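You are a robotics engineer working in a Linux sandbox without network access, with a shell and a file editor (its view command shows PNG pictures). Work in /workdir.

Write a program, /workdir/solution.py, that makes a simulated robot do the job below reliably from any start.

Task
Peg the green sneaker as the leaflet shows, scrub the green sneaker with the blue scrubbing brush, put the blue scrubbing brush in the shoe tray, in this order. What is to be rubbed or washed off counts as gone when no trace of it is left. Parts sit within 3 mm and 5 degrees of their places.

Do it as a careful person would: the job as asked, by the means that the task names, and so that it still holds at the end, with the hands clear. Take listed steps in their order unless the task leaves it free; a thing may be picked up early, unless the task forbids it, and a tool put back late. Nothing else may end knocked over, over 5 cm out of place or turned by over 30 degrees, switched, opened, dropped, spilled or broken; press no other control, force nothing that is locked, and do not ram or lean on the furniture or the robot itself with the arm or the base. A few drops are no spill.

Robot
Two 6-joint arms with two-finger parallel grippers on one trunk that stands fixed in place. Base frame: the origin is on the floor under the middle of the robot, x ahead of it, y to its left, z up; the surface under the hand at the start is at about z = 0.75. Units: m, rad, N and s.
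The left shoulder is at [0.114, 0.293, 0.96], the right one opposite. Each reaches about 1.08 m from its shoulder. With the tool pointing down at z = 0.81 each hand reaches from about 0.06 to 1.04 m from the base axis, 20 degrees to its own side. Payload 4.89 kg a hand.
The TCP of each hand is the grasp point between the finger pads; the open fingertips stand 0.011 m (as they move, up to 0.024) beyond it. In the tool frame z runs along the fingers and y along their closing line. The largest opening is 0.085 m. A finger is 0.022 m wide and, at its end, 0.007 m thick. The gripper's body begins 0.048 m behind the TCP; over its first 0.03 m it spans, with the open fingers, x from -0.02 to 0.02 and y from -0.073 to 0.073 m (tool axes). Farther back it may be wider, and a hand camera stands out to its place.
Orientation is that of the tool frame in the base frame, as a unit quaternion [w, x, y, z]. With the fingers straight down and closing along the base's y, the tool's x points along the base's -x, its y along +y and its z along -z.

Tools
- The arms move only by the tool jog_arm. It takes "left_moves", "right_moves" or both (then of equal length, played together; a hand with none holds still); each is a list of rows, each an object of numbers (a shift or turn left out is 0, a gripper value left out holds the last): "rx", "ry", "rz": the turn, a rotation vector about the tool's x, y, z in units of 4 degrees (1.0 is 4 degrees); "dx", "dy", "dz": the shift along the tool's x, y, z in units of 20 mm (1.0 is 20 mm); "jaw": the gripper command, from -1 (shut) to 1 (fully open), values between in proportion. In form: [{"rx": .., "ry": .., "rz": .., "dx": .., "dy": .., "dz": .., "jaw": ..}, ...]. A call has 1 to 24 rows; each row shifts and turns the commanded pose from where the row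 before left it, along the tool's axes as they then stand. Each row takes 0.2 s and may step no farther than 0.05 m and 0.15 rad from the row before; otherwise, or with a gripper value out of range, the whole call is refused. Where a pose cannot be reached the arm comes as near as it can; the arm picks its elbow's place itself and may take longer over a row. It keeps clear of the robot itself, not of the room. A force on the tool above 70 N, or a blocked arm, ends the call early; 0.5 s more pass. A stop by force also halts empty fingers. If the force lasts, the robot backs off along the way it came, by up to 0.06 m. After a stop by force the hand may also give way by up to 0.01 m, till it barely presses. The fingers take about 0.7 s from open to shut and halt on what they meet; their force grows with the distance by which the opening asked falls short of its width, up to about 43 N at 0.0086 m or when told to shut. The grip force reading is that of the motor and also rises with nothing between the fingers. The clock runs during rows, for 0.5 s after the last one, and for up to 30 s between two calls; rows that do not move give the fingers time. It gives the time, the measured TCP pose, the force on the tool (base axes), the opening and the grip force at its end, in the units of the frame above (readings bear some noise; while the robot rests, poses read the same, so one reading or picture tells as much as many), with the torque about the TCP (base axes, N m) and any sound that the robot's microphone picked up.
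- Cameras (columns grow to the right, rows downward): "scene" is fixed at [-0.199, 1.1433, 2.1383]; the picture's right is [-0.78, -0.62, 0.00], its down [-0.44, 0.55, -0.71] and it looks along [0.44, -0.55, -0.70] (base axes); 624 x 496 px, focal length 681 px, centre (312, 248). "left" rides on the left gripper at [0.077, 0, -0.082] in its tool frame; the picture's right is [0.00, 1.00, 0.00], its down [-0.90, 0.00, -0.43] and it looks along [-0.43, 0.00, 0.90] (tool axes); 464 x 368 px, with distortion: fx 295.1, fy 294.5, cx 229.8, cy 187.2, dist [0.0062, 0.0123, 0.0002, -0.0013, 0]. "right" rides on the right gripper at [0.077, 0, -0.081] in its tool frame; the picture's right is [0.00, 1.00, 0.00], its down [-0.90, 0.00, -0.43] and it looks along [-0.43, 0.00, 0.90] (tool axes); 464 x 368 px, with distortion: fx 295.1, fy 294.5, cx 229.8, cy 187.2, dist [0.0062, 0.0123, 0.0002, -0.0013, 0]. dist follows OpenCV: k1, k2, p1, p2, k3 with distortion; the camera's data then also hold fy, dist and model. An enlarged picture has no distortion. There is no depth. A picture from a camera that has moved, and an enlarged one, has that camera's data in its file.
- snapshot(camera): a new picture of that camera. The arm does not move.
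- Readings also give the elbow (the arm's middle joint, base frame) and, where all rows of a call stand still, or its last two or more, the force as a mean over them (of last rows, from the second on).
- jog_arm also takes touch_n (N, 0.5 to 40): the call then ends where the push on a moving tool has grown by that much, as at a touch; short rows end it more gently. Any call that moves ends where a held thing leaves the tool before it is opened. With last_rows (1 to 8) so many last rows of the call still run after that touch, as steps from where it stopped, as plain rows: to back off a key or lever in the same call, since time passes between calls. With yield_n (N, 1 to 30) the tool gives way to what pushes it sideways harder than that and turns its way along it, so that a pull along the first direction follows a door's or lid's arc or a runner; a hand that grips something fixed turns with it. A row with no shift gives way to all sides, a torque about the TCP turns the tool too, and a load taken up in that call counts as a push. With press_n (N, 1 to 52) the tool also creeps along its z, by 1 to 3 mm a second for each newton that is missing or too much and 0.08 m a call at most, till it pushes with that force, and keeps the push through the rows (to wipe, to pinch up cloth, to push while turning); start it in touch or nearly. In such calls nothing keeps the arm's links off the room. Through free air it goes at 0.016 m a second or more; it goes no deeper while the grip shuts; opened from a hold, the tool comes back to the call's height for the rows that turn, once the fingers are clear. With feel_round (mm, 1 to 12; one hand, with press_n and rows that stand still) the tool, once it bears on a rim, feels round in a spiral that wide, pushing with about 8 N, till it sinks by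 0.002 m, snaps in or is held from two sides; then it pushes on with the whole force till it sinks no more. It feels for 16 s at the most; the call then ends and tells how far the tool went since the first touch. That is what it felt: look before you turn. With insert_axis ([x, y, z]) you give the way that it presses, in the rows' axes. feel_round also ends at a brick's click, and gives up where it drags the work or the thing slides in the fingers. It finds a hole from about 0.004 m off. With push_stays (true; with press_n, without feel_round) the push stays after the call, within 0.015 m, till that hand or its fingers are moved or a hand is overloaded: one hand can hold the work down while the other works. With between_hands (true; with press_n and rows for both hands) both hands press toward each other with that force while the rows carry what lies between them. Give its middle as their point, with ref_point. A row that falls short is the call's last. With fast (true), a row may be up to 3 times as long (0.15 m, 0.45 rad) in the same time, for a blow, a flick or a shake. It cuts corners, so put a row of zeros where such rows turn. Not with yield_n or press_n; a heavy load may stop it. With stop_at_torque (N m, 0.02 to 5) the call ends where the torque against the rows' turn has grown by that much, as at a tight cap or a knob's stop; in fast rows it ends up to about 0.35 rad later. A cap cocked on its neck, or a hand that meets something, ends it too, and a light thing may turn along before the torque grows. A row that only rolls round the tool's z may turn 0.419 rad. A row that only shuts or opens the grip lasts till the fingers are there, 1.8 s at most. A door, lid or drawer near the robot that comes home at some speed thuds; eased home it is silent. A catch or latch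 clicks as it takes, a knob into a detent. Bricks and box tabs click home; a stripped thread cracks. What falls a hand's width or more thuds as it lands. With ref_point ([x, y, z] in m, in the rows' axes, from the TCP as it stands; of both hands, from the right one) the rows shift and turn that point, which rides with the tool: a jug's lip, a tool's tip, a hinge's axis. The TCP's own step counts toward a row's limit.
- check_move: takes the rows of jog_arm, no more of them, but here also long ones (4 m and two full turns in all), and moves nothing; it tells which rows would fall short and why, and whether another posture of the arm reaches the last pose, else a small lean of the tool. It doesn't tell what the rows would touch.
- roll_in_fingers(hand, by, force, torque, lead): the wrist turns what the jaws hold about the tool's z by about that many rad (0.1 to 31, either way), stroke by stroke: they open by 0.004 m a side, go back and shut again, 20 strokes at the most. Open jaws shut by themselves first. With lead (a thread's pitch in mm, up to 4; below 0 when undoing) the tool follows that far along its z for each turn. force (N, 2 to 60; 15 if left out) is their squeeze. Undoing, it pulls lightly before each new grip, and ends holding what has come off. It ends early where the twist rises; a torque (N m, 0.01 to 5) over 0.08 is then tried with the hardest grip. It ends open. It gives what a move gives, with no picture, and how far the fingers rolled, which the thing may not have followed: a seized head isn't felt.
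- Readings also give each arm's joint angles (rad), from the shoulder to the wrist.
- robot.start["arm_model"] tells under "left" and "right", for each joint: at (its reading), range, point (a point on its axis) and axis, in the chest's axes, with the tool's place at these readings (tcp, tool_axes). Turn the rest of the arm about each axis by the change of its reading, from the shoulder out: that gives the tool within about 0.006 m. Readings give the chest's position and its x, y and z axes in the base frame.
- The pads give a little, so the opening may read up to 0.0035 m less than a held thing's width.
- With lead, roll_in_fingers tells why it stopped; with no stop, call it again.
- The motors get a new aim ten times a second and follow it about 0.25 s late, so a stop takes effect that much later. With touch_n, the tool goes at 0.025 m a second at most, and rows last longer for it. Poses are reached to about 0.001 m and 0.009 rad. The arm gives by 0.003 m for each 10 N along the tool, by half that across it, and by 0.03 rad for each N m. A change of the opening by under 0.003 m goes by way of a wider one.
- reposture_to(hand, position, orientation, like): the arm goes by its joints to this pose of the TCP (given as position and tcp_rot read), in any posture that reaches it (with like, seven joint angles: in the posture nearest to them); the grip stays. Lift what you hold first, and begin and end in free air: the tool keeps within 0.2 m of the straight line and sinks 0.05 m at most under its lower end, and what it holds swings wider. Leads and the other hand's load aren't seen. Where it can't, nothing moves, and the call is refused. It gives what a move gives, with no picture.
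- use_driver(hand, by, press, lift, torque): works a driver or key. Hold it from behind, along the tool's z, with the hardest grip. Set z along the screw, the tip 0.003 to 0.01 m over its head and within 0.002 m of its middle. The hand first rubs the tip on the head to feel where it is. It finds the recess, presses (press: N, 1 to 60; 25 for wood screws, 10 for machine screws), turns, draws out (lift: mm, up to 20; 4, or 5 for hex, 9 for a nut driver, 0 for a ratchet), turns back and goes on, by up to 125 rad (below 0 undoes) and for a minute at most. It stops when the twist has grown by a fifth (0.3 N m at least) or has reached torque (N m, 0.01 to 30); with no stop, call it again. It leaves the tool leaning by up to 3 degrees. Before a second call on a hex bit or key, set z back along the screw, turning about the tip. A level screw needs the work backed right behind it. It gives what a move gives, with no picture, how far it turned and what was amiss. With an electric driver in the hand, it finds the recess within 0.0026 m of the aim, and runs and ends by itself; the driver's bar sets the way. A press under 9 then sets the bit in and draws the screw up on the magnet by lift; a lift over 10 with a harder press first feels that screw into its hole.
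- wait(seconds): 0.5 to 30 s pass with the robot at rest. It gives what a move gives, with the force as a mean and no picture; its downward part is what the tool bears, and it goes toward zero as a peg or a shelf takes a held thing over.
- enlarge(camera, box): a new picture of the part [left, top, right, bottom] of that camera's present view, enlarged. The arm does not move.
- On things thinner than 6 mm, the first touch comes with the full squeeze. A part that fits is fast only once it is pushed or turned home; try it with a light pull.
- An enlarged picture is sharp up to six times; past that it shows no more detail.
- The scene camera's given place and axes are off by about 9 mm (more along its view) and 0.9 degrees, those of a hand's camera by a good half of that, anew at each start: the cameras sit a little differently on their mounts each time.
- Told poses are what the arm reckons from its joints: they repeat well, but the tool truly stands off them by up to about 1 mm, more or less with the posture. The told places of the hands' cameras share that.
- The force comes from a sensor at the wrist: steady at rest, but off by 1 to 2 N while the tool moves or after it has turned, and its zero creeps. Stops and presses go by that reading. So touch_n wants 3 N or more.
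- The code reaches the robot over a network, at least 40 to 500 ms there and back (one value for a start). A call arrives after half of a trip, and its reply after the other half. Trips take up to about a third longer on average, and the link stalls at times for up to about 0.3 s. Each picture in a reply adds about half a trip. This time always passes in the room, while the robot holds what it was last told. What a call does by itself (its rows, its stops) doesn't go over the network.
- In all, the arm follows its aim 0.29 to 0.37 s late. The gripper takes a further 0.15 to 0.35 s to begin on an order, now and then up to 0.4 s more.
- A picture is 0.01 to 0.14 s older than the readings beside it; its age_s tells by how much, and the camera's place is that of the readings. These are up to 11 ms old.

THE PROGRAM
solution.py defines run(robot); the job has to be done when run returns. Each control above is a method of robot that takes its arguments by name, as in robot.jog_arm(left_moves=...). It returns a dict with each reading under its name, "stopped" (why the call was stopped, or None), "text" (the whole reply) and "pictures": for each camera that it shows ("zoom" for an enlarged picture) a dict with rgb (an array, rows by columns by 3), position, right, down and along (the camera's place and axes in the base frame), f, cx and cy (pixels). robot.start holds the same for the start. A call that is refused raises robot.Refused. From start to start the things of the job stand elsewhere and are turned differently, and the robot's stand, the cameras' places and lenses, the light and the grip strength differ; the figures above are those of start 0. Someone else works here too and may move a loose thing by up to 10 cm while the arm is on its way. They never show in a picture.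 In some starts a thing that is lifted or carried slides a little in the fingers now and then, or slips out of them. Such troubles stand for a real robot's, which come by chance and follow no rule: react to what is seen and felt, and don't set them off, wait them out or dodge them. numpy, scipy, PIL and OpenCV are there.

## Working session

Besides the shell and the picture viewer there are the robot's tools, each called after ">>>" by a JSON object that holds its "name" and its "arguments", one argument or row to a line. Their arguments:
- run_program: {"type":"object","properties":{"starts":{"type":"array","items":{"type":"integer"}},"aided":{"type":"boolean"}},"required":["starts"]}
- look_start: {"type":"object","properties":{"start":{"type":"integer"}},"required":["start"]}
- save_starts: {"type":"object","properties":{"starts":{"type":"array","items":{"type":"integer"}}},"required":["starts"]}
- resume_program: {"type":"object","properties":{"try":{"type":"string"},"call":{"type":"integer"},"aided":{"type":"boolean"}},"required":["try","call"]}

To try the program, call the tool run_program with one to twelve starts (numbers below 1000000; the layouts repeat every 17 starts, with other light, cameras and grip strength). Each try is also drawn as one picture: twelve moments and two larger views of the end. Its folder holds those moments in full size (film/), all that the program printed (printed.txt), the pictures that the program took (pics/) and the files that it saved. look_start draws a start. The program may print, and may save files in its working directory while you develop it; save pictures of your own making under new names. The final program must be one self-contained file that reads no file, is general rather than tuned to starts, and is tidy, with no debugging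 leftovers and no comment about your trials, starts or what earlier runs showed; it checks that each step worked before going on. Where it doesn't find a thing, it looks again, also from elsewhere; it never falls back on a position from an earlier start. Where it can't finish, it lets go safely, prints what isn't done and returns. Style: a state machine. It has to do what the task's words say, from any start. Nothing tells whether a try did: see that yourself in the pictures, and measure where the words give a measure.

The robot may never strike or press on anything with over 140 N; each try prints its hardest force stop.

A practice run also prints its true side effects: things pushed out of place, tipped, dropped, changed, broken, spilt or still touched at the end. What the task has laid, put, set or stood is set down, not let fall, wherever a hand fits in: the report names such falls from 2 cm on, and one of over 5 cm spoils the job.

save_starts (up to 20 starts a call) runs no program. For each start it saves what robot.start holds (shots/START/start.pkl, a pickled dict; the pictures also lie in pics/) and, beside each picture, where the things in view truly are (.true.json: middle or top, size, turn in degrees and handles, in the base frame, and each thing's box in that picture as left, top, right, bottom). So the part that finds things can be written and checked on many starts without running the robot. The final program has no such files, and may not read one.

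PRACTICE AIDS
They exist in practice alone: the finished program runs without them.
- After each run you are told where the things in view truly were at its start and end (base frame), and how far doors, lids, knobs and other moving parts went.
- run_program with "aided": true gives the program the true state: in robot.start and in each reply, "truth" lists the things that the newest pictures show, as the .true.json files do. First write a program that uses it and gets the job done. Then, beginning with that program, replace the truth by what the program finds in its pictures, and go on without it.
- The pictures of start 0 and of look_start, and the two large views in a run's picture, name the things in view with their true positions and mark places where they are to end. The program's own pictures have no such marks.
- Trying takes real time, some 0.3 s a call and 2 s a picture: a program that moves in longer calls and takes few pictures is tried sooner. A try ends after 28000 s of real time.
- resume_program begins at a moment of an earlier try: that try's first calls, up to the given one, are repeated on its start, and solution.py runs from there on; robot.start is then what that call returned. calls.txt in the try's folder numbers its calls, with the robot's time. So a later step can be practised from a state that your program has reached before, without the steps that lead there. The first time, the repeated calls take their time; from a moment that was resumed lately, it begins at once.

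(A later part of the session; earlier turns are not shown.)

```bash
cd /workdir/dev; cat src/c_vision.py
```

```text
# ---------------------------------------------------------------- seeing

ASKEW = (30, 30, 15, 20, 15, 15)   # the slack of a fit to a thing that has fallen


def camera_pose(picture):
    axes = np.column_stack([picture[key] for key in ("right", "down", "along")])
    return frame(Rotation.from_matrix(axes).as_matrix(), 1000 * np.asarray(picture["position"]))


def finger_outlines(gap):
    """Convex bodies in the tool frame that cover the fingers and their links."""
    half = gap / 2
    tip = np.interp(gap, (0, 45, 85), (24, 21, 10))
    finger = np.r_[box((-12, 12), (half - 1, half + 9), (tip,)),
                   box((-14, 14), (half - 1, half + 20), (tip - 42,))]
    links = np.r_[box((-16, 16), (half - 1, half + 34), (tip - 42,)), box((-21, 21), (0, 70), (-55,))]
    return [body * (1, side, 1) for body in (finger, links) for side in (1, -1)]


class View:
    """One picture of a hand camera, with what the fingers hide marked as unseen."""

    def __init__(self, picture, correction, mount, gap):
        self.told = camera_pose(picture)
        self.pose = self.told @ correction
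        self.tool = self.told @ inv(mount)
        self.rgb = picture["rgb"]
        self.matrix = np.array([[picture["f"], 0, picture["cx"] - 0.5],
                                [0, picture.get("fy", picture["f"]), picture["cy"] - 0.5], [0, 0, 1]])
        self.dist = np.asarray(picture.get("dist", np.zeros(5)), float)
        self.free = np.full(self.rgb.shape[:2], 255, np.uint8)
        for body in finger_outlines(gap):
            pixels = self.project(apply(self.tool, body))
            cv2.fillConvexPoly(self.free, cv2.convexHull(pixels.astype(np.int32)), 0)
        self.image = cv2.GaussianBlur(np.sqrt(self.rgb.astype(np.float32) / 255), (0, 0), 0.7)
        self.image[self.free == 0] = np.nan

    def depth(self, points):
        return np.maximum((points - self.pose[:3, 3]) @ self.pose[:3, 2], 5.0)

    def project(self, points):
        flat = (points - self.pose[:3, 3]) @ self.pose[:3, :2] / self.depth(points)[..., None]
        x, y = flat[..., 0], flat[..., 1]
        k1, k2, p1, p2 = self.dist[:4]
        r = np.minimum(x * x + y * y, 1.5)
        gain = 1 + k1 * r + k2 * r * r
        flat = np.stack([x * gain + 2 * p1 * x * y + p2 * (r + 2 * x * x),
                         y * gain + 2 * p2 * x * y + p1 * (r + 2 * y * y)], -1)
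        return flat * np.diag(self.matrix)[:2] + self.matrix[:2, 2]

    def sample(self, pixels):
        """Colours at a 2-D array of pixels; NaN where nothing is seen."""
        return cv2.remap(self.image, pixels.astype(np.float32), None, cv2.INTER_LINEAR,
                         borderValue=(np.nan,) * 3)

    def colours(self, pose, points):
        return self.sample(self.project(apply(pose, points))[None])[0]


def calibrate(views):
    """The camera's true pose on its mount, from the features that pairs of views share."""
    sift = cv2.SIFT_create(contrastThreshold=0.015, enable_precise_upscale=True)
    rays, marks = [], []
    for view in views:
        grey = cv2.createCLAHE(2.0, (4, 4)).apply(cv2.cvtColor(view.rgb, cv2.COLOR_RGB2GRAY))
        keys, mark = sift.detectAndCompute(grey, cv2.erode(view.free, np.ones((15, 15))))
        flat = cv2.undistortPoints(np.array([[key.pt] for key in keys]), view.matrix, view.dist)
        rays.append(np.c_[flat[:, 0], np.ones(len(keys))])
        marks.append(np.sqrt(mark / mark.sum(1, keepdims=True)))
    pairs = []
    for i, j in itertools.combinations(range(len(views)), 2):
        gap = np.sqrt(np.maximum(2 - 2 * marks[i] @ marks[j].T, 0))
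        best, (first, second) = gap.argmin(1), np.sort(gap, 1)[:, :2].T
        good = np.flatnonzero((first < 0.8 * second) & (gap.argmin(0)[best] == np.arange(len(best))))
        pairs += [np.r_[i, j, rays[i][k], rays[j][best[k]]] for k in good]
    pairs = np.array(pairs)
    told = np.array([view.told for view in views])

    def misses(step, pairs):
        """By how many pixels each pair of rays fails to meet, and how far off it does."""
        one, two = (told @ twist(step))[pairs[:, :2].astype(int).T]
        a = np.einsum("nij,nj->ni", one[:, :3, :3], pairs[:, 2:5] / norm(pairs[:, 2:5], axis=1)[:, None])
        b = np.einsum("nij,nj->ni", two[:, :3, :3], pairs[:, 5:8] / norm(pairs[:, 5:8], axis=1)[:, None])
        base, normal = two[:, :3, 3] - one[:, :3, 3], np.cross(a, b)
        spread = np.hypot(norm(np.cross(base, a), axis=1), norm(np.cross(base, b), axis=1))
        reach = (np.cross(base, b) * normal).sum(1) / ((normal ** 2).sum(1) + 1e-12)
        return views[0].matrix[0, 0] * (base * normal).sum(1) / (spread + 1e-9), reach

    step = np.zeros(6)
    for limit, scale in ((15, 3), (4, 1), (1.5, 0.4)):
        miss, reach = misses(step, pairs)
        kept = pairs[(abs(miss) < limit) & (reach > 150) & (reach < 650)]
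        _, group, size = np.unique(kept[:, :2] @ (100, 1), return_inverse=True, return_counts=True)
        weight = np.sqrt(np.minimum(1, 60 / size[group]))
        step = least_squares(
            lambda s: np.r_[weight * np.arcsinh(misses(s, kept)[0] / scale), s / (8, 8, 8, 1, 1, 1)], step).x
    return twist(step), len(kept)


def edge_samples(view, shape, pose):
    """Points on the shape's edges, the picture's directions across them, and their tints."""
    paths = [(resample(line, shape.step), tint) for line, tint in shape.lines]
    for body, tint in shape.bodies:
        hull = cv2.convexHull(view.project(apply(pose, body)).astype(np.float32),
                              clockwise=True, returnPoints=False)[:, 0]
        paths.append((resample(body[np.r_[hull, hull[0]]], shape.step), tint))
    points = np.concatenate([(path[1:] + path[:-1]) / 2 for path, _ in paths])
    along = np.concatenate([np.diff(view.project(apply(pose, path)), axis=0) for path, _ in paths])
    tints = np.concatenate([np.tile(tint, (len(path) - 1, 1)) for path, tint in paths])
    return points, along[:, ::-1] * (1, -1) / (norm(along, axis=1)[:, None] + 1e-9), tints


def find_edges(view, shape, pose, reach):
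    """For each sample in view: its point, normal, edge pixel, edge strength and pixels per mm."""
    points, normals, tints = edge_samples(view, shape, pose)
    pixels = view.project(apply(pose, points))
    scale = view.matrix[0, 0] / view.depth(apply(pose, points))
    span = np.maximum(reach * scale, 2.0)[:, None]
    width = np.maximum(0.7 * scale, 1.5)[:, None]
    offsets = span * np.linspace(-1, 1, 41)
    before, after = (view.sample(pixels[:, None] + (offsets + side)[..., None] * normals[:, None])
                     for side in (-width, width))
    rise = np.einsum("nmc,nc->nm", after - before, tints)
    seen = np.isfinite(rise[:, 20])
    rise = np.fmax(rise, 0)
    near = (rise * np.exp(-0.7 * (offsets / span) ** 2)).argmax(1)
    peak = np.where(abs(np.arange(41) - near[:, None]) <= 1.5 * width / span * 20, rise, 0)
    strength = peak.max(1)
    peak = np.maximum(peak - 0.75 * strength[:, None], 0) + 1e-12
    found = pixels + normals * ((peak * offsets).sum(1) / peak.sum(1))[:, None]
    return [column[seen] for column in (points, normals, found, strength, scale)]


def fit(views, shape, start, slack=None, reach=6.0, in_view=0.4, pivot=shift()):
    """Refine a pose on the edges. Returns it and the share of edges that bear it out."""
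    def moved(step):
        return start @ pivot @ twist(step) @ inv(pivot)

    def errors(step, edges):
        pose = moved(step)
        return np.concatenate([((view.project(apply(pose, points)) - found) * normals).sum(1)
                               / np.maximum(0.5 * scale, 0.7)
                               for view, (points, normals, found, _, scale) in zip(views, edges)])

    step = np.zeros(6)
    for span in np.geomspace(reach, 2.0, 8):
        edges = [find_edges(view, shape, moved(step), span) for view in views]
        strength = np.concatenate([edge[3] for edge in edges])
        if len(strength) < 12:
            return start, 0.0
        for _ in range(3):
            error = errors(step, edges)
            slope = np.column_stack([errors(step + nudge, edges) - error for nudge in 0.01 * np.eye(6)]) / 0.01
            weight = np.clip(2 * strength - 0.3, 0, 1) / (1 + (error / (0.5 * span)) ** 2) ** 2
            prior = 4 / np.square(slack or shape.slack)
            step = step - np.linalg.solve(slope.T @ (weight[:, None] * slope) + np.diag(prior),
                                          slope.T @ (weight * error) + prior * step)
    pose = moved(step)
    total = sum(len(edge_samples(view, shape, pose)[0]) for view in views)
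    borne = (strength > 0.25) & (abs(errors(step, edges)) < 2.0)
    return pose, borne.sum() / max(len(borne), in_view * total)


def search(view, shape, centre, span):
    """Rough poses, best first, at which the shape's probes respond within span of a place."""
    cell = shape.cell
    places = np.array([probe[:2] for probe in shape.probes], float)
    size = 2 * int(span / cell) + 1
    rim = int(norm(places[..., :2], axis=2).max() / cell) + 2
    axis = cell * (np.arange(size + 2 * rim) - size // 2 - rim)
    layers = {}

    def layer(place, tint):
        key = (round(place[2]), tint)
        if key not in layers:
            grid = np.stack(np.meshgrid(axis, axis, [place[2]], indexing="ij"), -1)[:, :, 0]
            layers[key] = view.sample(view.project(grid + (*centre[:2, 3], shape.base))) @ np.float32(tint)
        i, j = rim + np.round(place[:2] / cell).astype(int)
        return layers[key][i:i + size, j:j + size]

    best, best_yaw = np.zeros((2, size, size), np.float32)
    for yaw in shape.yaws:
        score = sum(np.minimum(np.fmax(layer(inner, probe[2]) - layer(outer, probe[2]), 0), 0.7)
                    for (inner, outer), probe in zip(apply(turn(z=yaw), places), shape.probes))
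        best_yaw[score > best] = yaw
        best = np.maximum(best, score)
    best = cv2.GaussianBlur(best, (0, 0), 0.7)
    around = cv2.dilate(best, np.ones((2 * int(8 / cell) + 1,) * 2))
    peaks = np.argwhere((best == around) & (best > 0.25 * len(places)))
    for i, j in sorted(peaks.tolist(), key=lambda peak: -best[tuple(peak)]):
        pose = shift(*centre[:2, 3] + axis[[rim + i, rim + j]], shape.base) @ turn(z=best_yaw[i, j])
        if is_plain(view, shape, pose):
            yield pose


def is_plain(view, shape, pose):
    """Whether the part of a thing that has no marks shows none."""
    if shape.plain is None:
        return True
    colours = view.colours(pose, shape.plain)
    colours = colours[np.isfinite(colours[:, 0])]
    return len(colours) > 10 and np.percentile(abs(colours - np.median(colours, 0)).max(1), 85) < 0.06


def detect(view, shape, centre, span, count=4):
    """The poses of all things of a shape that the view shows near a place, best first."""
    found = []
    roughs = [level(centre, shape.base), *itertools.islice(search(view, shape, centre, span), count)]
    fits = [fit([view], shape, rough, reach=shape.cell + 5, in_view=0.8) for rough in roughs]
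    for pose, share in sorted(fits, key=lambda entry: -entry[1]):
        if share >= shape.need and is_plain(view, shape, pose) and all(apart(pose, other) > 20 for other in found):
            found.append(pose)
    return found


def detect_askew(view, shapes, centre, span):
    """Shapes, rough poses and shares of things that may lie propped on others."""
    found = []
    for shape, lift in itertools.product(shapes, (0, 10, 20, 32)):
        for rough in itertools.islice(search(view, shape._replace(base=shape.base + lift), centre, span), 3):
            pose, share = fit([view], shape, rough, ASKEW, shape.cell + 6, 0.8)
            if is_plain(view, shape, pose):
                found.append((shape, pose, share))
    return found


def pin_contrast(views, peg):
    """How much the place of a lying peg's pin differs from what is beside it."""
    pin, beside = (box((41, 45, 49), y, (13,)) for y in ((-3, -1.5, 0, 1.5, 3), (-12, -10, 10, 12)))
    return np.nansum([abs(view.colours(peg, pin) - np.median(view.colours(peg, beside), 0)).mean()
                      for view in views])


def bristles_up(views, brush):
    """Whether the brush's head shows white rather than the blue of its handle."""
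    head, handle = (np.nanmedian([view.colours(brush, box(x, (-3, 0, 3), (12,))) @ BLUE for view in views])
                    for x in (range(-95, -62, 4), range(-20, 60, 10)))
    return head < 0.6 * handle


def suds_left(views, sneaker):
    """For each panel, how bluish it is at its worst, as a share of its limit; a glint shows in one view only."""
    def blueness(line):
        colours = np.array([view.colours(sneaker, resample(line, 0.5)) for view in views])
        blue = np.fmin.reduce(colours[..., 2] / colours[..., 1])
        return np.convolve(blue[np.isfinite(blue)], np.full(10, 0.1), "valid")

    return {name: (blueness(line).max() - np.median(blueness(bare))) / limit
            for name, (line, bare, limit) in PANELS.items()}
```

```bash
cd /workdir/dev; cat src/d_hand.py
```

```text
# ---------------------------------------------------------------- moving

CLEAR = 950.0   # an empty hand passes over the things on the table at this height
OPEN = 85.0


class Setback(Exception):
    """A step didn't work out."""


def heading_of(tool):
    return wrap(np.degrees(np.arctan2(-tool[0, 1], tool[1, 1])), 20)


def at_height(tool, z):
    return shift(z=z - tool[2, 3]) @ tool


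def rows_along(poses, step, swing):
    """Rows of jog_arm that go straight from pose to pose."""
    rows = []
    for a, b in zip(poses, poses[1:]):
        way = untwist(inv(a) @ b)
        count = int(max(norm(way[:3]) / step, norm(way[3:]) / swing)) + 1
        for index in range(count):
            along = Rotation.from_rotvec(-way[3:] * index / count, degrees=True).apply(way[:3])
            values = np.r_[along / 20, way[3:] / 4] / count
            rows.append(dict(zip(("dx", "dy", "dz", "rx", "ry", "rz"), values.tolist())))
    return rows


def room(tool, opening, points):
    """How far the gripper and its camera stay from some points as they come in along the fingers."""
    local, half = apply(inv(tool), points), opening / 2
    local[:, 1] = abs(local[:, 1])
    parts = [((-11, -11), (11, half + 8, 22)), ((-16, -40), (16, half + 34, -19)),
             ((-38, -40), (38, 73, -48)), ((0, -40), (105, 35, -58))]
    return min(np.c_[low - local[:, :2], local - high].max(1).min() for low, high in parts)


class Hand:
    """One arm with its gripper and camera."""

    def __init__(self, robot, side, home, whereabouts):
        self.robot, self.side, self.home, self.whereabouts = robot, side, home, whereabouts
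        self.read(robot.start)
        self.aim = self.first_pose = self.pose
        self.mount = inv(self.pose) @ camera_pose(robot.start["pictures"][side])
        self.correction = np.eye(4)
        self.holding, self.put_back_at = False, None

    def read(self, reply):
        w, x, y, z = reply[self.side + "_tcp_rot"]
        self.pose = frame(Rotation.from_quat([x, y, z, w]).as_matrix(),
                          1000 * np.asarray(reply[self.side + "_position"]))
        self.gap = 1000 * reply[self.side + "_finger_gap"]
        self.force, self.torque = (np.asarray(reply[self.side + key]) for key in ("_contact_force", "_moment"))
        self.fell_short = "out of reach" in reply.get("text", "")

    def note_empty(self):
        self.holding = False
        self.whereabouts.append(self.pose)

    def jog(self, rows, **options):
        """Play rows as far as the arm reaches; returns why they were stopped, if they were."""
        for first in range(0, len(rows), 24):
            reply = self.robot.jog_arm(**{self.side + "_moves": rows[first:first + 24]}, **options)
            self.read(reply)
            if self.holding and self.gap < 6:
                self.aim = self.pose
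                self.note_empty()
                raise Setback(f"the {self.side} hand lost what it held")
            if reply["stopped"] or self.fell_short:
                return reply["stopped"]
        return None

    def reaches(self, *goals):
        rows = rows_along([self.aim, *goals], 2000, 90)
        return "fall short" not in self.robot.check_move(**{self.side + "_moves": rows})["text"]

    def move(self, *goals, step=45.0, within=0.0):
        """Go through free air along straight lines; a corner just out of reach is cut."""
        for _ in range(len(goals) + 1):
            stopped = self.jog(rows_along([self.aim, *goals], step, 2 + step / 7.5))
            off = untwist(inv(goals[-1]) @ self.pose)
            if not stopped and norm(off[:3]) < 4 and norm(off[3:]) < 2.5:
                self.aim = goals[-1] @ twist(0.3 * off)
                return
            self.aim = self.pose
            if stopped or norm(self.force) > (25 if self.fell_short else 14):
                raise Setback(stopped or f"something is in the {self.side} hand's way")
            misses = [norm((goal - self.pose)[:3, 3]) for goal in goals]
            if min(misses) > 60:
                break
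            goals = goals[np.argmin(misses) + 1:] or goals[-1:]
        if norm(off[:3]) > within:
            raise Setback(f"the {self.side} hand can't get where it has to")

    def way_to(self, goal, height=CLEAR):
        """The way up to a safe height, across, and down to a goal, turning within the wrist's range."""
        start, end = (at_height(pose, max(pose[2, 3], height)) for pose in (self.aim, goal))
        way = [start] if self.aim[2, 3] < height - 3 else []
        swing = heading_of(end) - heading_of(start)
        if abs(swing) > 150:
            way.append(shift(*(end - start)[:3, 3] / 2) @ spot(start) @ turn(z=swing / 2) @ inv(spot(start)) @ start)
        return way + ([end, goal] if goal[2, 3] < height - 3 else [goal])

    def travel(self, goal, height=CLEAR, **options):
        self.move(*self.way_to(goal, height), **options)

    def park(self):
        self.travel(self.home, within=np.inf)

    def touch(self, goal, force=4.0, step=5.0):
        """Go slowly till something is met; returns how far short of the goal that was."""
        self.jog(rows_along([self.aim, goal], step, 2), touch_n=force)
        self.aim = self.pose
        return norm(self.pose[:3, 3] - goal[:3, 3])

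    def press(self, rows, force, **options):
        stopped = self.jog(rows, press_n=force, **options)
        self.aim = self.pose
        return stopped

    def feel(self):
        """Where the hand bears on something, from the torque of a light push."""
        force, torque = self.force, self.torque
        self.press([{}] * 5, 8)
        push, moment = np.array([self.force - force, self.torque - torque]) @ self.pose[:3, :3]
        x, y = 1000 * np.array([-moment[1], moment[0]]) / min(push[2], -4)
        return self.pose @ shift(x, y, np.interp(np.hypot(x, y), (35, 45), (20, -55)))

    def open(self, width):
        if self.holding:
            self.note_empty()
        self.jog([{"jaw": 2 * width / OPEN - 1}])

    def take(self, grip, height, least, most, short=4.0):
        """Come down on a thing from a height and grip it."""
        self.move(shift(z=height) @ grip, step=18)
        if self.touch(grip, 5) > short:
            raise Setback(f"the {self.side} hand met something on its way down")
        self.grip(least, most)

    def release(self, width, height=50.0):
        self.open(width)
        self.move(shift(z=height) @ self.aim, step=15, within=height)

    def lower(self, goal):
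        """Lower what the hand holds till it stands, and let go."""
        self.touch(goal, 3.5, 4)
        self.release(min(self.gap + 14, OPEN))

    def set_down(self, goal, height=CLEAR):
        self.travel(shift(z=30) @ goal, height, step=25, within=20)
        self.lower(shift(z=-10) @ goal)

    def grip(self, least, most):
        """Shut the fingers on something of a known width."""
        self.jog([{"jaw": -1.0}])
        width = self.gap
        if not least < width < most:
            self.open(min(OPEN, most + 8))
            raise Setback(f"the {self.side} hand shut to {width:.0f} mm, not on the thing")
        self.holding, self.put_back_at = True, self.pose

    def viewpoint(self, target, distance, heading=0.0, lean=0.0, roll=0.0):
        """The pose from which a place lies in the part of the picture that the fingers leave free."""
        tool = down(heading, lean, roll)
        sight = tool @ self.mount @ turn(x=12) @ shift(z=distance)
        return shift(*(target[:3, 3] - sight[:3, 3])) @ tool

    def look(self):
        picture = self.robot.snapshot(camera=self.side)["pictures"][self.side]
        return View(picture, self.correction, self.mount, self.gap)

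    def look_closely(self, target):
        """An enlarged picture of what lies round a place."""
        view, half = self.look(), np.array([100, 80])
        middle = np.clip(view.project(target[:3, 3]), half, view.rgb.shape[1::-1] - half)
        reply = self.robot.enlarge(camera=self.side, box=np.r_[middle - half, middle + half].astype(int).tolist())
        return View(reply["pictures"]["zoom"], self.correction, self.mount, self.gap)

    def look_at(self, target, *viewpoint):
        self.travel(self.viewpoint(target, *viewpoint), within=np.inf)
        return self.look()

    def calibrate(self, tour):
        """Learn how the camera sits on its mount from a tour of viewpoints."""
        self.correction, matches = calibrate([self.look_at(*stop) for stop in tour])
        if matches < 100:
            raise Setback(f"the {self.side} camera's pictures have too little in common")

    def correct_height(self, error):
        """The tour leaves the camera's place along the fingers in doubt; a known height settles it."""
        self.correction = inv(self.mount) @ shift(z=error) @ self.mount @ self.correction
```

```bash
cd /workdir/dev; sed -n 1,400p src/e_job.py
```

```text
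# ---------------------------------------------------------------- the job

# Where on the table to look first.
TRAY_AREA, CRADLE_AREA = shift(650, 420, 800), shift(610, 70, 760)
RACK_AREA, BRUSH_AREA = shift(820, 170, 770), shift(570, -420, 760)
SHOULDER = shift(114, 293, 960)
LEFT_HOME, RIGHT_HOME = shift(520, 330, 1080) @ down(), shift(430, -560, 1080) @ down()

# The viewpoints from which the left camera is calibrated: place, distance, heading, lean, roll.
TOUR = [(TRAY_AREA, 460, 0, -5), (TRAY_AREA, 300, 70, 10), (TRAY_AREA, 290, 0, 22), (TRAY_AREA, 300, -70, 10),
        (RACK_AREA, 300, -80, 0, 12), (RACK_AREA, 300, 0, 15), (shift(700, 200, 760), 500, 0, -5)]
# Further looks for a thing that isn't seen: shift in x and y, distance as a multiple, heading, lean.
SWEEP = [(0, 0, 1, 0, -5), (-60, 0, 1.2, -30, 0), (0, -130, 1, 0, 0), (0, 130, 1, 0, 0),
         (100, 0, 1, 0, 8), (-130, 0, 1, 0, -10)]

# The leaflet's places in the cradle's frame.
BAR_PLACES = [shift(x, 0, 4) @ turn(z=90) for x in (51, -100)]
SNEAKER_PLACE = shift(0, -2.8, 22)
PEG_PLACES = {name: shift(x, y, SOCKET_TOP) for name, (x, y) in SOCKETS.items()}
BAR_REST = shift(-45, 10, 4) @ turn(z=90)      # where a bar can lie between the pins
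BRUSH_REST = shift(330, -95)                   # where both hands reach the brush, beyond the cradle's end
# The way round the sneaker to each socket: a point to pass, the side from which to come, and the
# turn that keeps the wrist and the camera on that side.
PEG_ROUTES = {"heel": ((-185, 130), (-9, 0), 0), "toe": ((180, 65), (9, 0), 180), "lace": ((45, 125), (5, 8), 220)}

# The tool's pose in the frame of the thing that it holds.
BAR_GRIP = shift(z=25) @ down()
SNEAKER_GRIP = shift(71, -44, 65) @ turn(x=2) @ down(-4)
SNEAKER_HELD = shift(71, -48.4, 71) @ turn(x=5, y=-1.4) @ down(-4)   # once it has settled between the pads
HANDLE_GRIP = shift(10, 0, 25) @ down(180)
HEAD_GRIP = shift(BRUSH_HEAD, 0, 27) @ down(180, 17) @ shift(z=-15)
HANDOVER = shift(-30, -330, 1070) @ turn(x=110) @ down()   # the right tool's pose; x counts from the cradle's

# A lane is a row of stations of the brush on the sneaker: x, y, height, lean toward the toe and
# toward the laces, and how far the head's middle lies heelward of the station. The brush rubs to and
# fro as it goes, and so many times more at the end. Strokes toward the toe would swing the sneaker's
# forefoot on its bar, so there the brush is only pulled, toward the heel.
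Lane = namedtuple("Lane", "stations rubs", defaults=[0])
LANES = {
    "heel": [Lane([(-30, -42, 94, -12, 0, 0), (-55, -42, 89, -7, 0, 0), (-100, -42, 83, -10, 0, 0),
                   (-115, -44, 79, -17, 0, -3), (-128, -44, 74, -29, 0, -8)], 4)],
    "forefoot": 3 * [
        Lane([(119, -40, 93, 28, 3, -14), (119, -40, 93, 28, 3, 8), (105, -40, 99, 19, 3, 8),
              (85, -42, 104, 8, 2, 8), (60, -42, 108, 0, 1, 8), (35, -42, 106, -7, 1, 8), (5, -42, 101, -13, 0, 8)]),
        Lane([(119, -37, 92, 28, 6, -14), (119, -37, 92, 28, 7, 8), (95, -31, 98, 12, 14, 8),
              (60, -28, 101, 2, 14, 8), (25, -22, 100, -5, 12, 8), (0, -12, 95, -5, 10, 8)])],
    "side": [Lane([(-5, -10, 94, -5, 10, 0), (-30, -8, 91, -5, 6, 0), (-70, -12, 88, -7, 2, 0)], 1)],
    "groove": [Lane([(-45, -22, 89, -7, -8, 0), (-95, -22, 82, -11, -8, 0), (-118, -22, 76, -20, -8, 0)], 7)],
    "collar": [Lane([(-75, 29, 87, -6, 0, 0), (-85, 30, 86, -8, 0, 0), (-105, 30, 80, -19, 0, 0),
                     (-120, 30, 74, -30, 0, 0), (-126, 29, 69, -38, 0, -2)], 4)]}
SCRUB_FORCE, STROKE = 3.0, 9.0

STEPS = ["pegging the sneaker", "scrubbing the sneaker", "putting the brush in the tray"]
# Where to go on after a setback that leaves the hands empty; other states are simply tried again.
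EMPTY_HANDED = {
    "take_bar": "check_bars", "set_bar": "check_bars", "retrieve_bar": "check_bars",
    "check_sneaker": "retrieve_sneaker", "take_sneaker": "check_sneaker", "lay_sneaker": "retrieve_sneaker",
    "take_peg": "check_pegs", "set_peg": "check_pegs", "retrieve_peg": "check_pegs", "stand_peg": "retrieve_peg",
    "hand_over": "take_brush", **dict.fromkeys(["scrub", "inspect", "stow", "check_tray"], "retrieve_brush")}
MOST_VISITS, MOST_SETBACKS = 20, 7   # of one state


def peg_grip(height, lean):
    """The grip whose fingertips lie on a peg's axis, at a height over its shoulder."""
    return shift(z=height) @ down(0, lean) @ shift(z=-24)


def grips_across(peg):
    """Grips and openings across a lying peg; the least slanted come first."""
    slants = sorted(itertools.product((0, 28, -28), (0, 16, -16, 30, -30)), key=norm)
    return [(facing(peg @ shift(x, 0, 11) @ down(0, *slant)) @ turn(z=half_turn) @ shift(z=-19), opening)
            for slant, half_turn, opening, x in itertools.product(slants, (0, 180), (36, 30), (0, -14, 14, -27, 27))]


def grips_endwise(peg):
    """Grips from end to end, on either side of the pin, for a peg that lies against something."""
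    return [(facing(peg @ turn(z=side) @ shift(-13.5, 0, 4) @ down(0, lean)) @ turn(z=half_turn) @ shift(z=-26), OPEN)
            for lean, half_turn, side in itertools.product((13, 24, 0, -13), (0, 180), (90, -90))]


def facing(tool):
    """Of a grip and its half turn, the one that keeps the wrist near the middle of its range."""
    return tool if -135 < heading_of(tool) < 45 else tool @ turn(z=180)


class Job:
    """The state machine. Each state does one step, checks it and names the next state."""

    def __init__(self, robot):
        self.whereabouts = []                # the last entry is where to look for a thing that is lost
        self.left = Hand(robot, "left", LEFT_HOME, self.whereabouts)
        self.right = Hand(robot, "right", RIGHT_HOME, self.whereabouts)
        self.troubles = (Setback, robot.Refused)
        # The last known poses of the things.
        self.cradle, self.sneaker, self.tray = CRADLE_AREA, TRAY_AREA, TRAY_AREA
        self.bar, self.peg = RACK_AREA, RACK_AREA
        self.rack = RACK_AREA                # where the last peg was taken from
        self.spares = []                     # the bars or pegs that were left in the rack
        self.felt = []                       # points at which the hand met something on its way to a fallen part
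        self.grip = None                     # the tool's pose in the frame of what it holds
        self.filled, self.place = [], None   # the places done and the one in work
        self.taken = 0                       # how many of the places should be done by now
        self.allowance = np.zeros(2)         # for the sneaker's shift as it is set down
        self.lanes = sum(LANES.values(), [])
        self.undone = list(STEPS)
        self.visits, self.setbacks = Counter(), Counter()

    # -------- finding and seating

    def find(self, hand, shape, near, distance, span=150, wanted=lambda pose: True, count=5):
        """Look, from one viewpoint after another, for things of a shape. Returns them and the view."""
        for x, y, farther, heading, lean in SWEEP:
            target = shift(x, y) @ near
            view = hand.look_at(target, distance * farther, heading, lean)
            found = [pose for pose in detect(view, shape, target, span, count) if wanted(pose)]
            if found:
                return found, view
        raise Setback("what was looked for wasn't seen")

    def find_fallen(self, shapes, distance):
        """Find a thing that may lie askew or half hidden. Returns its shape, its pose and two views of it."""
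        hand, near, ruled_out = self.left, self.whereabouts[-1], []

        def likeliest(fits, need):
            fits = [(shape, pose, share) for shape, pose, share in fits
                    if share >= need * shape.need and tilt_of(pose) < shape.tilt and self.is_astray(pose)
                    and all(apart(pose, other) > 40 for other in ruled_out)]
            return sorted(fits, key=lambda entry: apart(entry[1], near) / 400 - entry[2])

        for x, y, farther, heading, lean in SWEEP:
            target = shift(x, y) @ at_height(near, TABLE + 20)
            view = hand.look_at(target, distance * farther, heading, lean)
            roughs = likeliest(detect_askew(view, shapes, target, 150), 0.45)[:8]
            if roughs:
                views = [hand.look_at(roughs[0][1], distance, side, 15) for side in (-25, -95)]
                fits = [(shape, *fit(views, shape, pose, ASKEW, 12)) for shape, pose, _ in roughs]
                for shape, pose, _ in likeliest(fits, 1):
                    if pose[2, 3] > TABLE - (24 if shape is BRUSH_DOWN else 6):
                        return shape, pose, views
                ruled_out.append(roughs[0][1])
        raise Setback("what has fallen wasn't seen")

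    def find_cradle(self):
        (self.cradle, *_), view = self.find(self.left, CRADLE, self.cradle, 350)
        return view

    def follow_cradle(self, view):
        self.cradle = next(iter(detect(view, CRADLE, self.cradle, 120)), self.cradle)

    def find_sneaker(self, on_bars):
        shape = SNEAKER._replace(base=TABLE + 22) if on_bars else SNEAKER
        (sneaker, *_), view = self.find(self.left, shape, at_height(self.sneaker, 830), 320, 180)
        return sneaker, view

    def find_tray(self):
        (self.tray, *_), view = self.find(self.left, TRAY, at_height(self.tray, 760), 400)
        return view

    def is_loose(self, pose):
        return all(apart(pose, self.cradle @ place) > 12 for place in self.filled)

    def is_astray(self, pose):
        """Whether a pose is neither that of a part in its place nor that of the fence."""
        x, y = (inv(self.cradle) @ pose)[:2, 3]
        on_fence = abs(x) < 134 and abs(y + 95) < 12
        return self.is_loose(pose) and not on_fence and all(apart(pose, spare) > 12 for spare in self.spares)

    def obstacles(self, body):
        """Points on the tops of the things round a fallen part; the others of its kind have this body."""
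        pins = np.concatenate([apply(place, box((-55, 55), (0,), (12,))) for place in BAR_PLACES])
        lines = [rectangle(*CRADLE_RIM), FENCE[[3, 7]], *pins[:, None]]
        lines += [ring(x, y, SOCKET_TOP, 11) for x, y in SOCKETS.values()]
        lines += [apply(pose, body) for pose in self.filled + [inv(self.cradle) @ spare for spare in self.spares]]
        if self.tray is not TRAY_AREA:
            lines += [apply(inv(self.cradle) @ self.tray, rectangle(*TRAY_RIM))]
        if close_to(self.sneaker, self.cradle, 60, 20):
            lines += [apply(place, rectangle(166, 30, 18)) for place in BAR_PLACES]
            lines += [apply(SNEAKER_PLACE, line) for line in [SNEAKER_OUTLINE, *(line for line, _ in SNEAKER_LINES)]]
        return np.concatenate([apply(self.cradle, resample(line, 5)) for line in lines] + self.felt)

    def best_grip(self, grips, points):
        """Of some grips and openings in the order of their merit, the first within reach that has room."""
        for grip, opening in sorted(grips, key=lambda entry: -min(room(*entry, points), 2))[:25]:
            if self.left.reaches(*self.left.way_to(grip @ shift(z=-150)), grip):
                return grip, opening
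        raise Setback("the fallen part is out of reach")

    def take_fallen(self, grip, opening, least, most):
        """Come in slowly along the fingers, up to 9 mm past a grip; what is met too soon is kept in mind."""
        hand, start = self.left, grip @ shift(z=-150)
        hand.open(opening)
        hand.travel(start)
        if hand.touch(grip @ shift(z=9), 5) > 15:
            self.felt.append(apply(hand.feel(), box(range(-30, 31, 5), (0,), (0, 10, 20))))
            hand.move(start, step=15)
            raise Setback("the left hand met something on its way down")
        hand.grip(least, most)
        self.felt = []

    def hover_over(self, hand, shape, pose, grip_for, height, opening, doubt=6):
        """Bring the open hand over a thing and see it there once more. Returns its pose."""
        hand.open(opening)
        hand.travel(shift(z=height) @ grip_for(pose))
        seen, share = fit([hand.look()], shape, pose, reach=doubt)
        if share < shape.need or not close_to(seen, pose, doubt + 2, 10):
            raise Setback("the thing is no longer where it was seen")
        return seen

    def in_hand(self, shape, slack, slides=(0,), sinks=(0,), in_view=0.3):
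        """See how the thing lies in the left hand's fingers, in which it may have slid or swung."""
        view, best, most = self.left.look(), None, 0.0
        for pitch in (0, -8, 8, -16, 16, -24, 24):
            for slide, sink in itertools.product(slides, sinks):
                start = view.tool @ turn(y=pitch) @ inv(self.grip) @ shift(slide, 0, -sink)
                pose, share = fit([view], shape, start, slack, 5.0, in_view, spot(self.grip))
                if share > most + 0.03:
                    best, most = pose, share
            if most > 0.75:
                break
        if most < 0.45:
            raise Setback("what the hand holds isn't seen in it")
        self.grip = inv(best) @ view.tool
        return best

    def seat(self, goal, depth):
        """Lower a part, which goes on by a depth, and push it home."""
        hand = self.left
        above = shift(z=depth + 9) @ goal
        downward = {"insert_axis": (-goal[2, :3]).tolist()}
        hand.move(above, step=10)
        hand.touch(shift(z=-8) @ goal, 5)
        if depth / 2 < hand.pose[2, 3] - goal[2, 3] < depth + 6:
            hand.press([{}] * 4, 12, feel_round=4, **downward)
        if hand.pose[2, 3] - goal[2, 3] > depth / 2:
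            hand.move(above, step=10)
            raise Setback("the part doesn't go home")
        hand.press([{}] * 6, 12, **downward)

    # -------- states: the bars

    def survey(self):
        self.right.park()
        self.left.calibrate(TOUR)
        self.find_cradle()
        self.left.correct_height(self.cradle[2, 3] - TABLE)
        return "check_bars"

    def check_bars(self):
        view = self.find_cradle()
        self.filled, self.place = [], None
        for place in BAR_PLACES[::-1]:
            pose, share = fit([view], BAR, self.cradle @ place)
            if share >= BAR.need and close_to(pose, self.cradle @ place, 2.5, 2):
                self.filled.append(place)
            else:
                self.place = place
        if self.place is None:
            self.filled, self.taken = [], 0
            return "check_sneaker"
        return "retrieve_bar" if len(self.filled) < self.taken else "take_bar"

    def take_bar(self):
        """Grip a bar by its middle; one that lies too near the pegs for that is first drawn out."""
        hand = self.left
        bars, view = self.find(hand, BAR, self.bar, 320, wanted=self.is_loose)
        bar, *self.spares = sorted(bars, key=lambda pose: pose[0, 3])
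        pegs = [(inv(bar) @ peg)[:2, 3] for peg in detect(view, PEG, bar, 130, 6)]
        beside = sorted((peg for peg in pegs if abs(peg[0]) < 100 and abs(peg[1]) < 72), key=norm)
        offset = np.eye(4)
        if beside:
            along, away = beside[0][0], -np.sign(beside[0][1])
            offset = shift(along - np.copysign(32.5, along), 2.5 * away, 10) @ turn(x=-5 * away)
        bar = self.hover_over(hand, BAR, bar, lambda pose: facing(pose @ offset @ BAR_GRIP), 75, 40)
        bar = level(bar, BAR.base)
        hand.take(facing(bar @ offset @ BAR_GRIP), 40, 26, 33, short=2.5)
        self.grip, self.taken, self.bar = inv(bar) @ hand.aim, len(self.filled) + 1, RACK_AREA
        if beside:
            hand.move(bar @ shift(0, 40 * away, 4) @ self.grip, step=8)
            hand.touch(shift(z=-5) @ hand.aim)
            hand.release(44)
            self.taken = len(self.filled)
            return "take_bar"
        self.grip = BAR_GRIP
        hand.move(shift(z=20) @ hand.aim, step=10)
        return "set_bar"

    def set_bar(self):
        hand, place = self.left, self.cradle @ self.place
        hand.travel(place @ shift(4, 0, 43) @ self.grip, 822, step=30)
        self.in_hand(BAR, (10, 1, 4, 1, 6, 1), (0, -8, 8), (0, 6))
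        self.seat(place @ self.grip, 12)
        hand.release(44)
        return "check_bars"

    def retrieve_bar(self):
        """Lay a fallen bar on the cradle's floor, unless it is back in the rack; tip it if it is on its edge."""
        hand, rest = self.left, self.cradle @ BAR_REST
        shape, bar, _ = self.find_fallen((BAR, BAR_ON_EDGE), 330)
        if shape is BAR and bar[2, 3] < TABLE + 7 and (inv(self.cradle) @ bar)[1, 3] > 140:
            self.bar, self.taken = bar, len(self.filled)
            return "take_bar"
        bar = facing(unrolled(bar, 9 if shape is BAR else 15) @ down()) @ inv(down())
        grips = [(bar @ shift(x) @ BAR_GRIP, 46) for x in (0, -22, 22, -44, 44)]
        self.take_fallen(*self.best_grip(grips, self.obstacles(BAR_BODY)), 15, 37)
        self.grip, on_edge = inv(bar) @ hand.aim, hand.gap < 24
        hand.set_down(rest @ self.grip, 860)
        if on_edge:
            hand.open(44)
            hand.move(at_height(hand.aim, TABLE + 50), step=10)
            hand.touch(hand.aim @ shift(y=-34), 10)
            hand.move(shift(z=30) @ hand.aim, step=15)
        self.bar, self.taken = rest, len(self.filled)
        return "take_bar"

    # -------- states: the sneaker

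    def check_sneaker(self):
        """See whether the sneaker lies on the bars as the leaflet shows."""
        on_bars, expected = apart(self.sneaker, self.cradle) < 60, inv(self.cradle) @ self.sneaker
        self.whereabouts.append(self.sneaker)
        self.sneaker, view = self.find_sneaker(on_bars)
        if on_bars:
            self.follow_cradle(view)
        seen = inv(self.cradle) @ self.sneaker
        leeway = min(1.2 + 0.2 * self.visits["lay_sneaker"], 2.2) if self.lanes else 2.6
        if close_to(seen, SNEAKER_PLACE, leeway, 1.2 * leeway):
            return "check_pegs"
        if on_bars and apart(seen, expected) < 6:
            self.allowance = (self.allowance - (seen - expected)[:2, 3]) / 2
        return "take_sneaker"

    def retrieve_sneaker(self):
        self.filled = []
        _, self.sneaker, _ = self.find_fallen((SNEAKER,), 400)
        return "take_sneaker"

    def take_sneaker(self):
        """Grip the forefoot, the only part that fits between the fingers."""
        hand = self.left
        seen = self.hover_over(hand, SNEAKER, self.sneaker, lambda pose: pose @ SNEAKER_GRIP, 110, OPEN)
        if apart(seen, self.sneaker) > 4:
            self.sneaker = seen
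        hand.take(self.sneaker @ SNEAKER_GRIP, 60, 62, 80, short=8)
        self.grip = SNEAKER_HELD
        return "lay_sneaker"

    def lay_sneaker(self):
        """Swing the sneaker in line with the cradle, bring it in clear of the fence, and set it down."""
        hand, place = self.left, self.cradle @ SNEAKER_PLACE @ shift(*self.allowance)
        way = [shift(z=12) @ self.sneaker]
        if not close_to(self.sneaker, place, 10, 5):
            swing = heading_of(place @ self.grip) - heading_of(hand.aim)
            way += [level(self.sneaker, TABLE + 85) @ turn(z=np.copysign(angle, swing))
                    for angle in range(0, int(abs(swing)) + 1, 100)]
            if not close_to(self.sneaker, place, 80, 30):
                way.append(place @ shift(-150, 14, 66))
            way += [place @ shift(0, 12, 60), place @ shift(0, 4, 20)]
        for self.sneaker in way:
            hand.move(self.sneaker @ self.grip, step=22 if self.sneaker[2, 3] > TABLE + 60 else 9)
            self.in_hand(SNEAKER, (2.5, 1.5, 4, 2, 12, 3), in_view=0.07)
        self.sneaker = place
        hand.move(place @ shift(z=10) @ self.grip, step=8)
        if hand.touch(shift(z=-8) @ place @ self.grip, 7) > 16:
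            raise Setback("the sneaker met something over the bars")
        hand.release(OPEN, 60)
        return "check_sneaker"

    # -------- states: the pegs

    def check_pegs(self):
        view = self.left.look_at(self.cradle @ shift(z=60), 330, -10, 15)
        self.follow_cradle(view)
        self.filled, self.place = [], None
        for name, place in reversed(PEG_PLACES.items()):
            pose, share = fit([view], PEG, self.cradle @ place, (5, 5, 5, 2, 2, 0.01), in_view=0.2)
            if share >= 0.35 and norm((pose - self.cradle @ place)[:3, 3]) < 4:
                self.filled.append(place)
            else:
                self.place = name
        if self.place is not None:
            return "retrieve_peg" if len(self.filled) < self.taken else "take_peg"
        self.mark_done(STEPS[0])
        self.whereabouts.append(BRUSH_AREA)
        return "take_brush" if STEPS[2] in self.undone else "done"

    def take_peg(self):
        hand = self.left
        pegs, _ = self.find(hand, PEG, RACK_AREA @ shift(50), 330, 180, wanted=self.is_loose, count=6)
        *self.spares, peg = sorted(pegs, key=lambda pose: apart(pose, SHOULDER))
        heading = turn(z=np.degrees(np.arctan2(*(peg - SHOULDER)[1::-1, 3])))
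        for lean in (8, 14, 20, 26):
            self.grip = peg_grip(46 if self.place == "lace" else 34, lean)
            if hand.reaches(*(shift(15, 0, z) @ spot(peg) @ heading @ self.grip for z in (55, 0))):
                break

        def grip_for(pose):
            return shift(*pose[:2, 3], PEG.base) @ heading @ self.grip

        hand.take(grip_for(self.hover_over(hand, PEG, peg, grip_for, 68, 36)), 42, 18, 25)
        self.rack, self.taken = hand.aim @ inv(self.grip), len(self.filled) + 1
```

```bash
cd /workdir/dev; sed -n 400,900p src/e_job.py
```

```text
        self.rack, self.taken = hand.aim @ inv(self.grip), len(self.filled) + 1
        hand.move(shift(z=26) @ hand.aim, step=8)
        hand.move(shift(-50, 0, 22) @ hand.aim, step=25)
        return "set_peg"

    def set_peg(self):
        """Carry the peg low, round the sneaker, to its socket."""
        hand, (by, aside, side) = self.left, PEG_ROUTES[self.place]
        place = self.cradle @ PEG_PLACES[self.place] @ turn(z=side)
        beside = self.cradle @ shift(*aside, 48) @ inv(self.cradle) @ place
        if apart(hand.aim, place) > 40:
            passing = spot(self.cradle @ shift(*by, SOCKET_TOP + 48)) @ turn(z=yaw_of(self.rack))
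            hand.move(passing @ self.grip, step=30)
        hand.move(beside @ self.grip, step=30)
        self.peg_in_hand()
        hand.move(beside @ self.grip, step=10)
        self.seat(place @ self.grip, 18.5)
        if apart(self.peg_in_hand(), place) > 5:
            hand.move(shift(z=40) @ hand.aim, step=8)
            self.find_cradle()
            raise Setback("the peg is beside its socket")
        hand.release(30, 75)
        return "check_pegs"

    def retrieve_peg(self):
        """Take up a fallen peg. Unless it stands on its pin, lay it in the tray, pin away from the robot."""
        hand = self.left
        self.find_tray()
        shape, peg, views = self.find_fallen((PEG, LYING_PEG), 300)
        points = self.obstacles(PEG_BODY)
        if shape is PEG:
            self.grip = peg_grip(46, 8)
            grips = [(peg @ turn(z=heading) @ self.grip @ shift(z=-9), 34) for heading in (0, -45, 45, -90, 90)]
            self.take_fallen(*self.best_grip(grips, points), 18, 25)
            hand.move(shift(z=48) @ hand.aim, step=10)
            return "set_peg"
        rest = shift(*self.tray[:2, 3], TABLE + 4) @ turn(z=-45)
        peg = unrolled(peg, 11)
        peg = max(peg, peg @ turn(z=180), key=lambda pose: pin_contrast(views, pose))
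        if close_to(peg, rest, 50, 12):
            self.peg = level(peg, TABLE + 4)
            return "stand_peg"
        if peg[2, 3] < TABLE + 11 and tilt_of(peg) < 5:
            peg = level(fit(views, LYING_PEG, level(peg, TABLE + 2))[0], TABLE + 3)
        floor = apply(at_height(spot(peg), TABLE + 2), box(range(-64, 65, 4), range(-64, 65, 4), (0,)))
        across, endwise = grips_across(peg), grips_endwise(peg)
        grip, opening = self.best_grip(endwise + across if self.felt else across + endwise, np.r_[points, floor])
        self.take_fallen(grip, opening, *((66, 74) if opening == OPEN else (18, 25)))
        carried = inv(peg) @ hand.aim
        hand.move(hand.aim @ shift(z=-110), step=15)
        hand.set_down(rest @ carried, 935)
        return "retrieve_peg"

    def stand_peg(self):
        """Grip the lying peg aslant; half a turn of the wrist stands it up, to go back into the rack."""
        hand, self.grip = self.left, peg_grip(32, 45)

        def grip_for(pose):
            return level(pose, TABLE + 4) @ PEG_LYING_DOWN @ turn(z=180) @ self.grip

        hand.take(grip_for(self.hover_over(hand, LYING_PEG, self.peg, grip_for, 60, 40)), 25, 18, 25)
        hand.move(shift(z=90) @ hand.aim, step=15)
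        hand.move(hand.aim @ turn(z=90), hand.aim @ turn(z=180), step=30)
        hand.travel(shift(-45, 0, 48) @ self.rack @ self.grip, 890, step=25)
        self.peg_in_hand()
        self.seat(self.rack @ self.grip, 18.5)
        hand.open(34)
        hand.move(hand.aim @ shift(z=-50), step=15)
        self.taken = len(self.filled)
        return "check_sneaker"

    def peg_in_hand(self):
        return self.in_hand(PEG, (1.5, 0.7, 12, 0.7, 1.5, 0.01), sinks=(0, 8, 16))

    # -------- states: the brush

    def take_brush(self):
        """The right hand takes the brush, which lies with its bristles up, by the handle."""
        hand, near = self.right, at_height(self.whereabouts[-1], TABLE + 10)
        if self.visits["take_brush"] % 4 == 0 or near[1, 3] > 0:
            return "retrieve_brush"
        self.find_tray()
        (brush, *_), view = self.find(hand, BRUSH_UP, near, 430, 200)
        self.whereabouts.append(brush)
        if not bristles_up([view], brush):
            return "retrieve_brush"
        brush = self.hover_over(hand, BRUSH_UP, brush, lambda pose: level(pose, TABLE) @ HANDLE_GRIP, 110, 52, 16)
        hand.take(level(brush, TABLE) @ HANDLE_GRIP, 35, 14, 27)
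        return "hand_over"

    def hand_over(self):
        """The right hand turns the brush over and the left takes it by the head."""
        left, right, meeting = self.left, self.right, shift(self.cradle[0, 3]) @ HANDOVER
        if right.aim[2, 3] < CLEAR:
            right.move(shift(z=40) @ right.aim, step=15)
            right.travel(at_height(spot(meeting), CLEAR) @ down(), step=30)
        right.move(meeting, step=35)
        brush = right.aim @ inv(HANDLE_GRIP) @ FLIP
        left.open(70)
        left.move(shift(600, 0, 1100) @ down(), brush @ HEAD_GRIP @ shift(z=-100))
        view = left.look()
        starts = [brush @ shift(10, 0, 24) @ turn(y=pitch) @ shift(slide - 10, 0, -24)
                  for slide in (0, -12, 12) for pitch in (0, -12, 12)]
        brush, share = max((fit([view], BRUSH_DOWN, start, (10, 3, 2, 3, 6, 2)) for start in starts),
                           key=lambda entry: entry[1])
        if share < 0.5:
            raise Setback("the brush isn't seen in the right hand")
        left.move(brush @ HEAD_GRIP @ shift(z=-30), step=20)
        if left.touch(brush @ HEAD_GRIP, 4) > 5:
            raise Setback("the fingers met something before the brush")
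        left.grip(42, 52)
        self.grip, left.put_back_at = HEAD_GRIP, self.place_in_tray() @ HEAD_GRIP
        right.open(50)
        right.move(right.aim @ shift(z=-70), step=25)
        left.move(shift(600, -50, 1050) @ down(), step=30)
        right.move(spot(right.aim) @ down(), RIGHT_HOME, within=np.inf)
        return "scrub"

    def retrieve_brush(self):
        """Take up a fallen brush; if the hand that needs it can't reach it, the other lays it where both can."""
        left, right = self.left, self.right
        right.park()
        shape, brush, views = self.find_fallen((BRUSH_UP, BRUSH_DOWN), 380)
        if shape is BRUSH_DOWN:
            brush = brush @ shift(z=18)
        up, grip = bristles_up(views, brush), brush @ shift(z=-18) @ HEAD_GRIP
        if not up and left.reaches(*left.way_to(grip @ shift(z=-150)), grip):
            self.take_fallen(grip @ shift(z=-9), 70, 42, 52)
            self.grip, left.put_back_at = HEAD_GRIP, self.place_in_tray() @ HEAD_GRIP
            return "scrub" if STEPS[1] in self.undone else "stow"
        left.park()
        brush = level(brush, TABLE)
        grip = brush @ HANDLE_GRIP
        if up and right.reaches(*right.way_to(grip)):
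            self.take_by_handle(right, grip)
            return "hand_over"
        hand, grip = left if up else right, facing(grip)
        self.take_by_handle(hand, grip)
        rest = self.cradle @ BRUSH_REST @ inv(brush) @ grip
        hand.travel(at_height(rest, CLEAR), step=25)
        hand.lower(shift(z=-10) @ rest)
        return "retrieve_brush"

    def scrub(self):
        hand, (seen, _) = self.left, self.find_sneaker(on_bars=True)
        if not close_to(seen, self.sneaker, 3, 2):
            self.sneaker = seen
        while self.lanes:
            stations, rubs = self.lanes[0]
            hand.travel(self.on_sneaker(stations[0], lift=25), 935, step=35, within=15)
            self.brush_in_hand()
            hand.move(self.on_sneaker(stations[0], lift=9), step=15)
            if hand.touch(self.on_sneaker(stations[0], lift=-14), 3, 3) < 1:
                raise Setback("the bristles met nothing")
            if rubs:
                stops = [stations[0]] * 4 + list(resample(stations, 3)) + [stations[-1]] * 4 * rubs
                poses = list(map(self.on_sneaker, stops, itertools.cycle((0, STROKE, 0, -STROKE))))
            else:
                poses = [self.on_sneaker(stop) for stop in [stations[0], *resample(stations, 13)]]
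            stopped = hand.press(rows_along(poses, 45, 8), SCRUB_FORCE)
            hand.move(hand.aim @ shift(z=-25), step=20)
            if stopped:
                raise Setback(stopped)
            self.lanes.pop(0)
        return "inspect"

    def inspect(self):
        """Look at both ends of the sneaker, past the brush's handle, for what is left of the suds."""
        hand, heading = self.left, yaw_of(self.sneaker) + 90
        views = []
        for (x, y, aside), roll in itertools.product(((-85, -3, -80), (70, -25, 80)), (-18, 15)):
            target = self.sneaker @ shift(x, y, 85)
            hand.travel(hand.viewpoint(target, 240, heading, 0, roll) @ shift(y=aside))
            views.append(hand.look_closely(target))
        sneaker, share = fit(views, SNEAKER, self.sneaker, in_view=0.2)
        if share < SNEAKER.need:
            raise Setback("the sneaker is no longer where it was")
        self.sneaker = sneaker
        self.lanes = [lane for name, suds in suds_left(views, sneaker).items() if suds > 1 for lane in LANES[name]]
        if not self.lanes:
            self.mark_done(STEPS[1])
        elif self.visits["inspect"] > 3:
            self.lanes = []
        return "scrub" if self.lanes else "stow"

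    def stow(self):
        """Lay the brush in the middle of the tray."""
        self.find_tray()
        hand, place = self.left, self.place_in_tray()
        hand.travel(shift(z=50) @ place @ self.grip, step=30)
        self.brush_in_hand()
        hand.set_down(place @ self.grip, 0)
        return "check_tray"

    def check_tray(self):
        view, place = self.find_tray(), self.place_in_tray()
        brush = next(iter(detect(view, BRUSH_DOWN, place, 100)), None)
        if brush is None or not close_to(brush, place, 35, 20):
            raise Setback("the brush isn't seen in the tray")
        self.mark_done(STEPS[2])
        return "check_sneaker"

    def take_by_handle(self, hand, grip):
        """Come down slowly from a safe height, as far as the fingers get, and grip the brush's handle."""
        hand.open(52)
        hand.travel(at_height(grip, CLEAR))
        hand.touch(grip, 5)
        hand.grip(14, 27)

    def on_sneaker(self, station, stroke=0.0, lift=0.0):
        """The tool's pose that puts the bristles on a station. The brush is let settle by a few degrees."""
        x, y, z, toeward, laceward, off = station
        head = level(self.sneaker, TABLE + 22) @ shift(x, y, z) @ turn(y=toeward) @ turn(x=-laceward) @ turn(z=-90)
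        settled = turn(y=-np.clip(untwist(inv(HEAD_GRIP) @ self.grip)[4], -8, 8))
        return head @ shift(-BRUSH_HEAD, -stroke - off, lift) @ self.grip @ settled

    def brush_in_hand(self):
        return self.in_hand(BRUSH_DOWN, (8, 1, 3, 2, 6, 3), (0, -8, 8, -16, 16), (0, 6))

    def place_in_tray(self):
        return shift(*self.tray[:2, 3], TABLE + 4) @ turn(z=wrap(yaw_of(self.tray), 180, 180))

    # -------- running

    def mark_done(self, step):
        self.undone = [other for other in self.undone if other != step]

    def put_back(self):
        """Set down whatever the hands hold where it is safe."""
        for hand, other in itertools.permutations((self.right, self.left)):
            if hand.holding:
                with contextlib.suppress(*self.troubles):
                    other.park()
                    hand.set_down(hand.put_back_at)
                self.taken = len(self.filled)

    def recover(self, state):
        """After a setback: try again with what is held, then put it back; lift empty hands clear."""
        for hand in (self.right, self.left):
            with contextlib.suppress(*self.troubles):
                hand.jog([{}])
        if state.startswith(("take", "retrieve", "stand")) or self.setbacks[state] % 2 == 0:
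            self.put_back()
        if self.left.holding or self.right.holding:
            return "scrub" if state == "hand_over" and self.left.holding else state
        for hand in (self.right, self.left):
            if hand.pose[2, 3] < CLEAR:
                with contextlib.suppress(*self.troubles):
                    hand.move(shift(z=40) @ hand.aim, step=15)
        return EMPTY_HANDED.get(state, state)

    def run(self):
        state = "survey"
        while state != "done" and self.visits[state] < MOST_VISITS and self.setbacks[state] < MOST_SETBACKS:
            self.visits[state] += 1
            try:
                state = getattr(self, state)()
            except self.troubles as trouble:
                print(f"Setback in {state}: {trouble}")
                self.setbacks[state] += 1
                state = self.recover(state)
        self.put_back()
        for hand in (self.left, self.right):
            with contextlib.suppress(*self.troubles):
                if hand.holding:
                    hand.lower(at_height(hand.aim, TABLE))
                hand.travel(hand.first_pose, within=np.inf)
        if state != "done" and not self.undone:
            self.undone = STEPS[:1]
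        print("Not done: " + "; ".join(self.undone) if self.undone else "The job is done.")


def run(robot):
    Job(robot).run()
```

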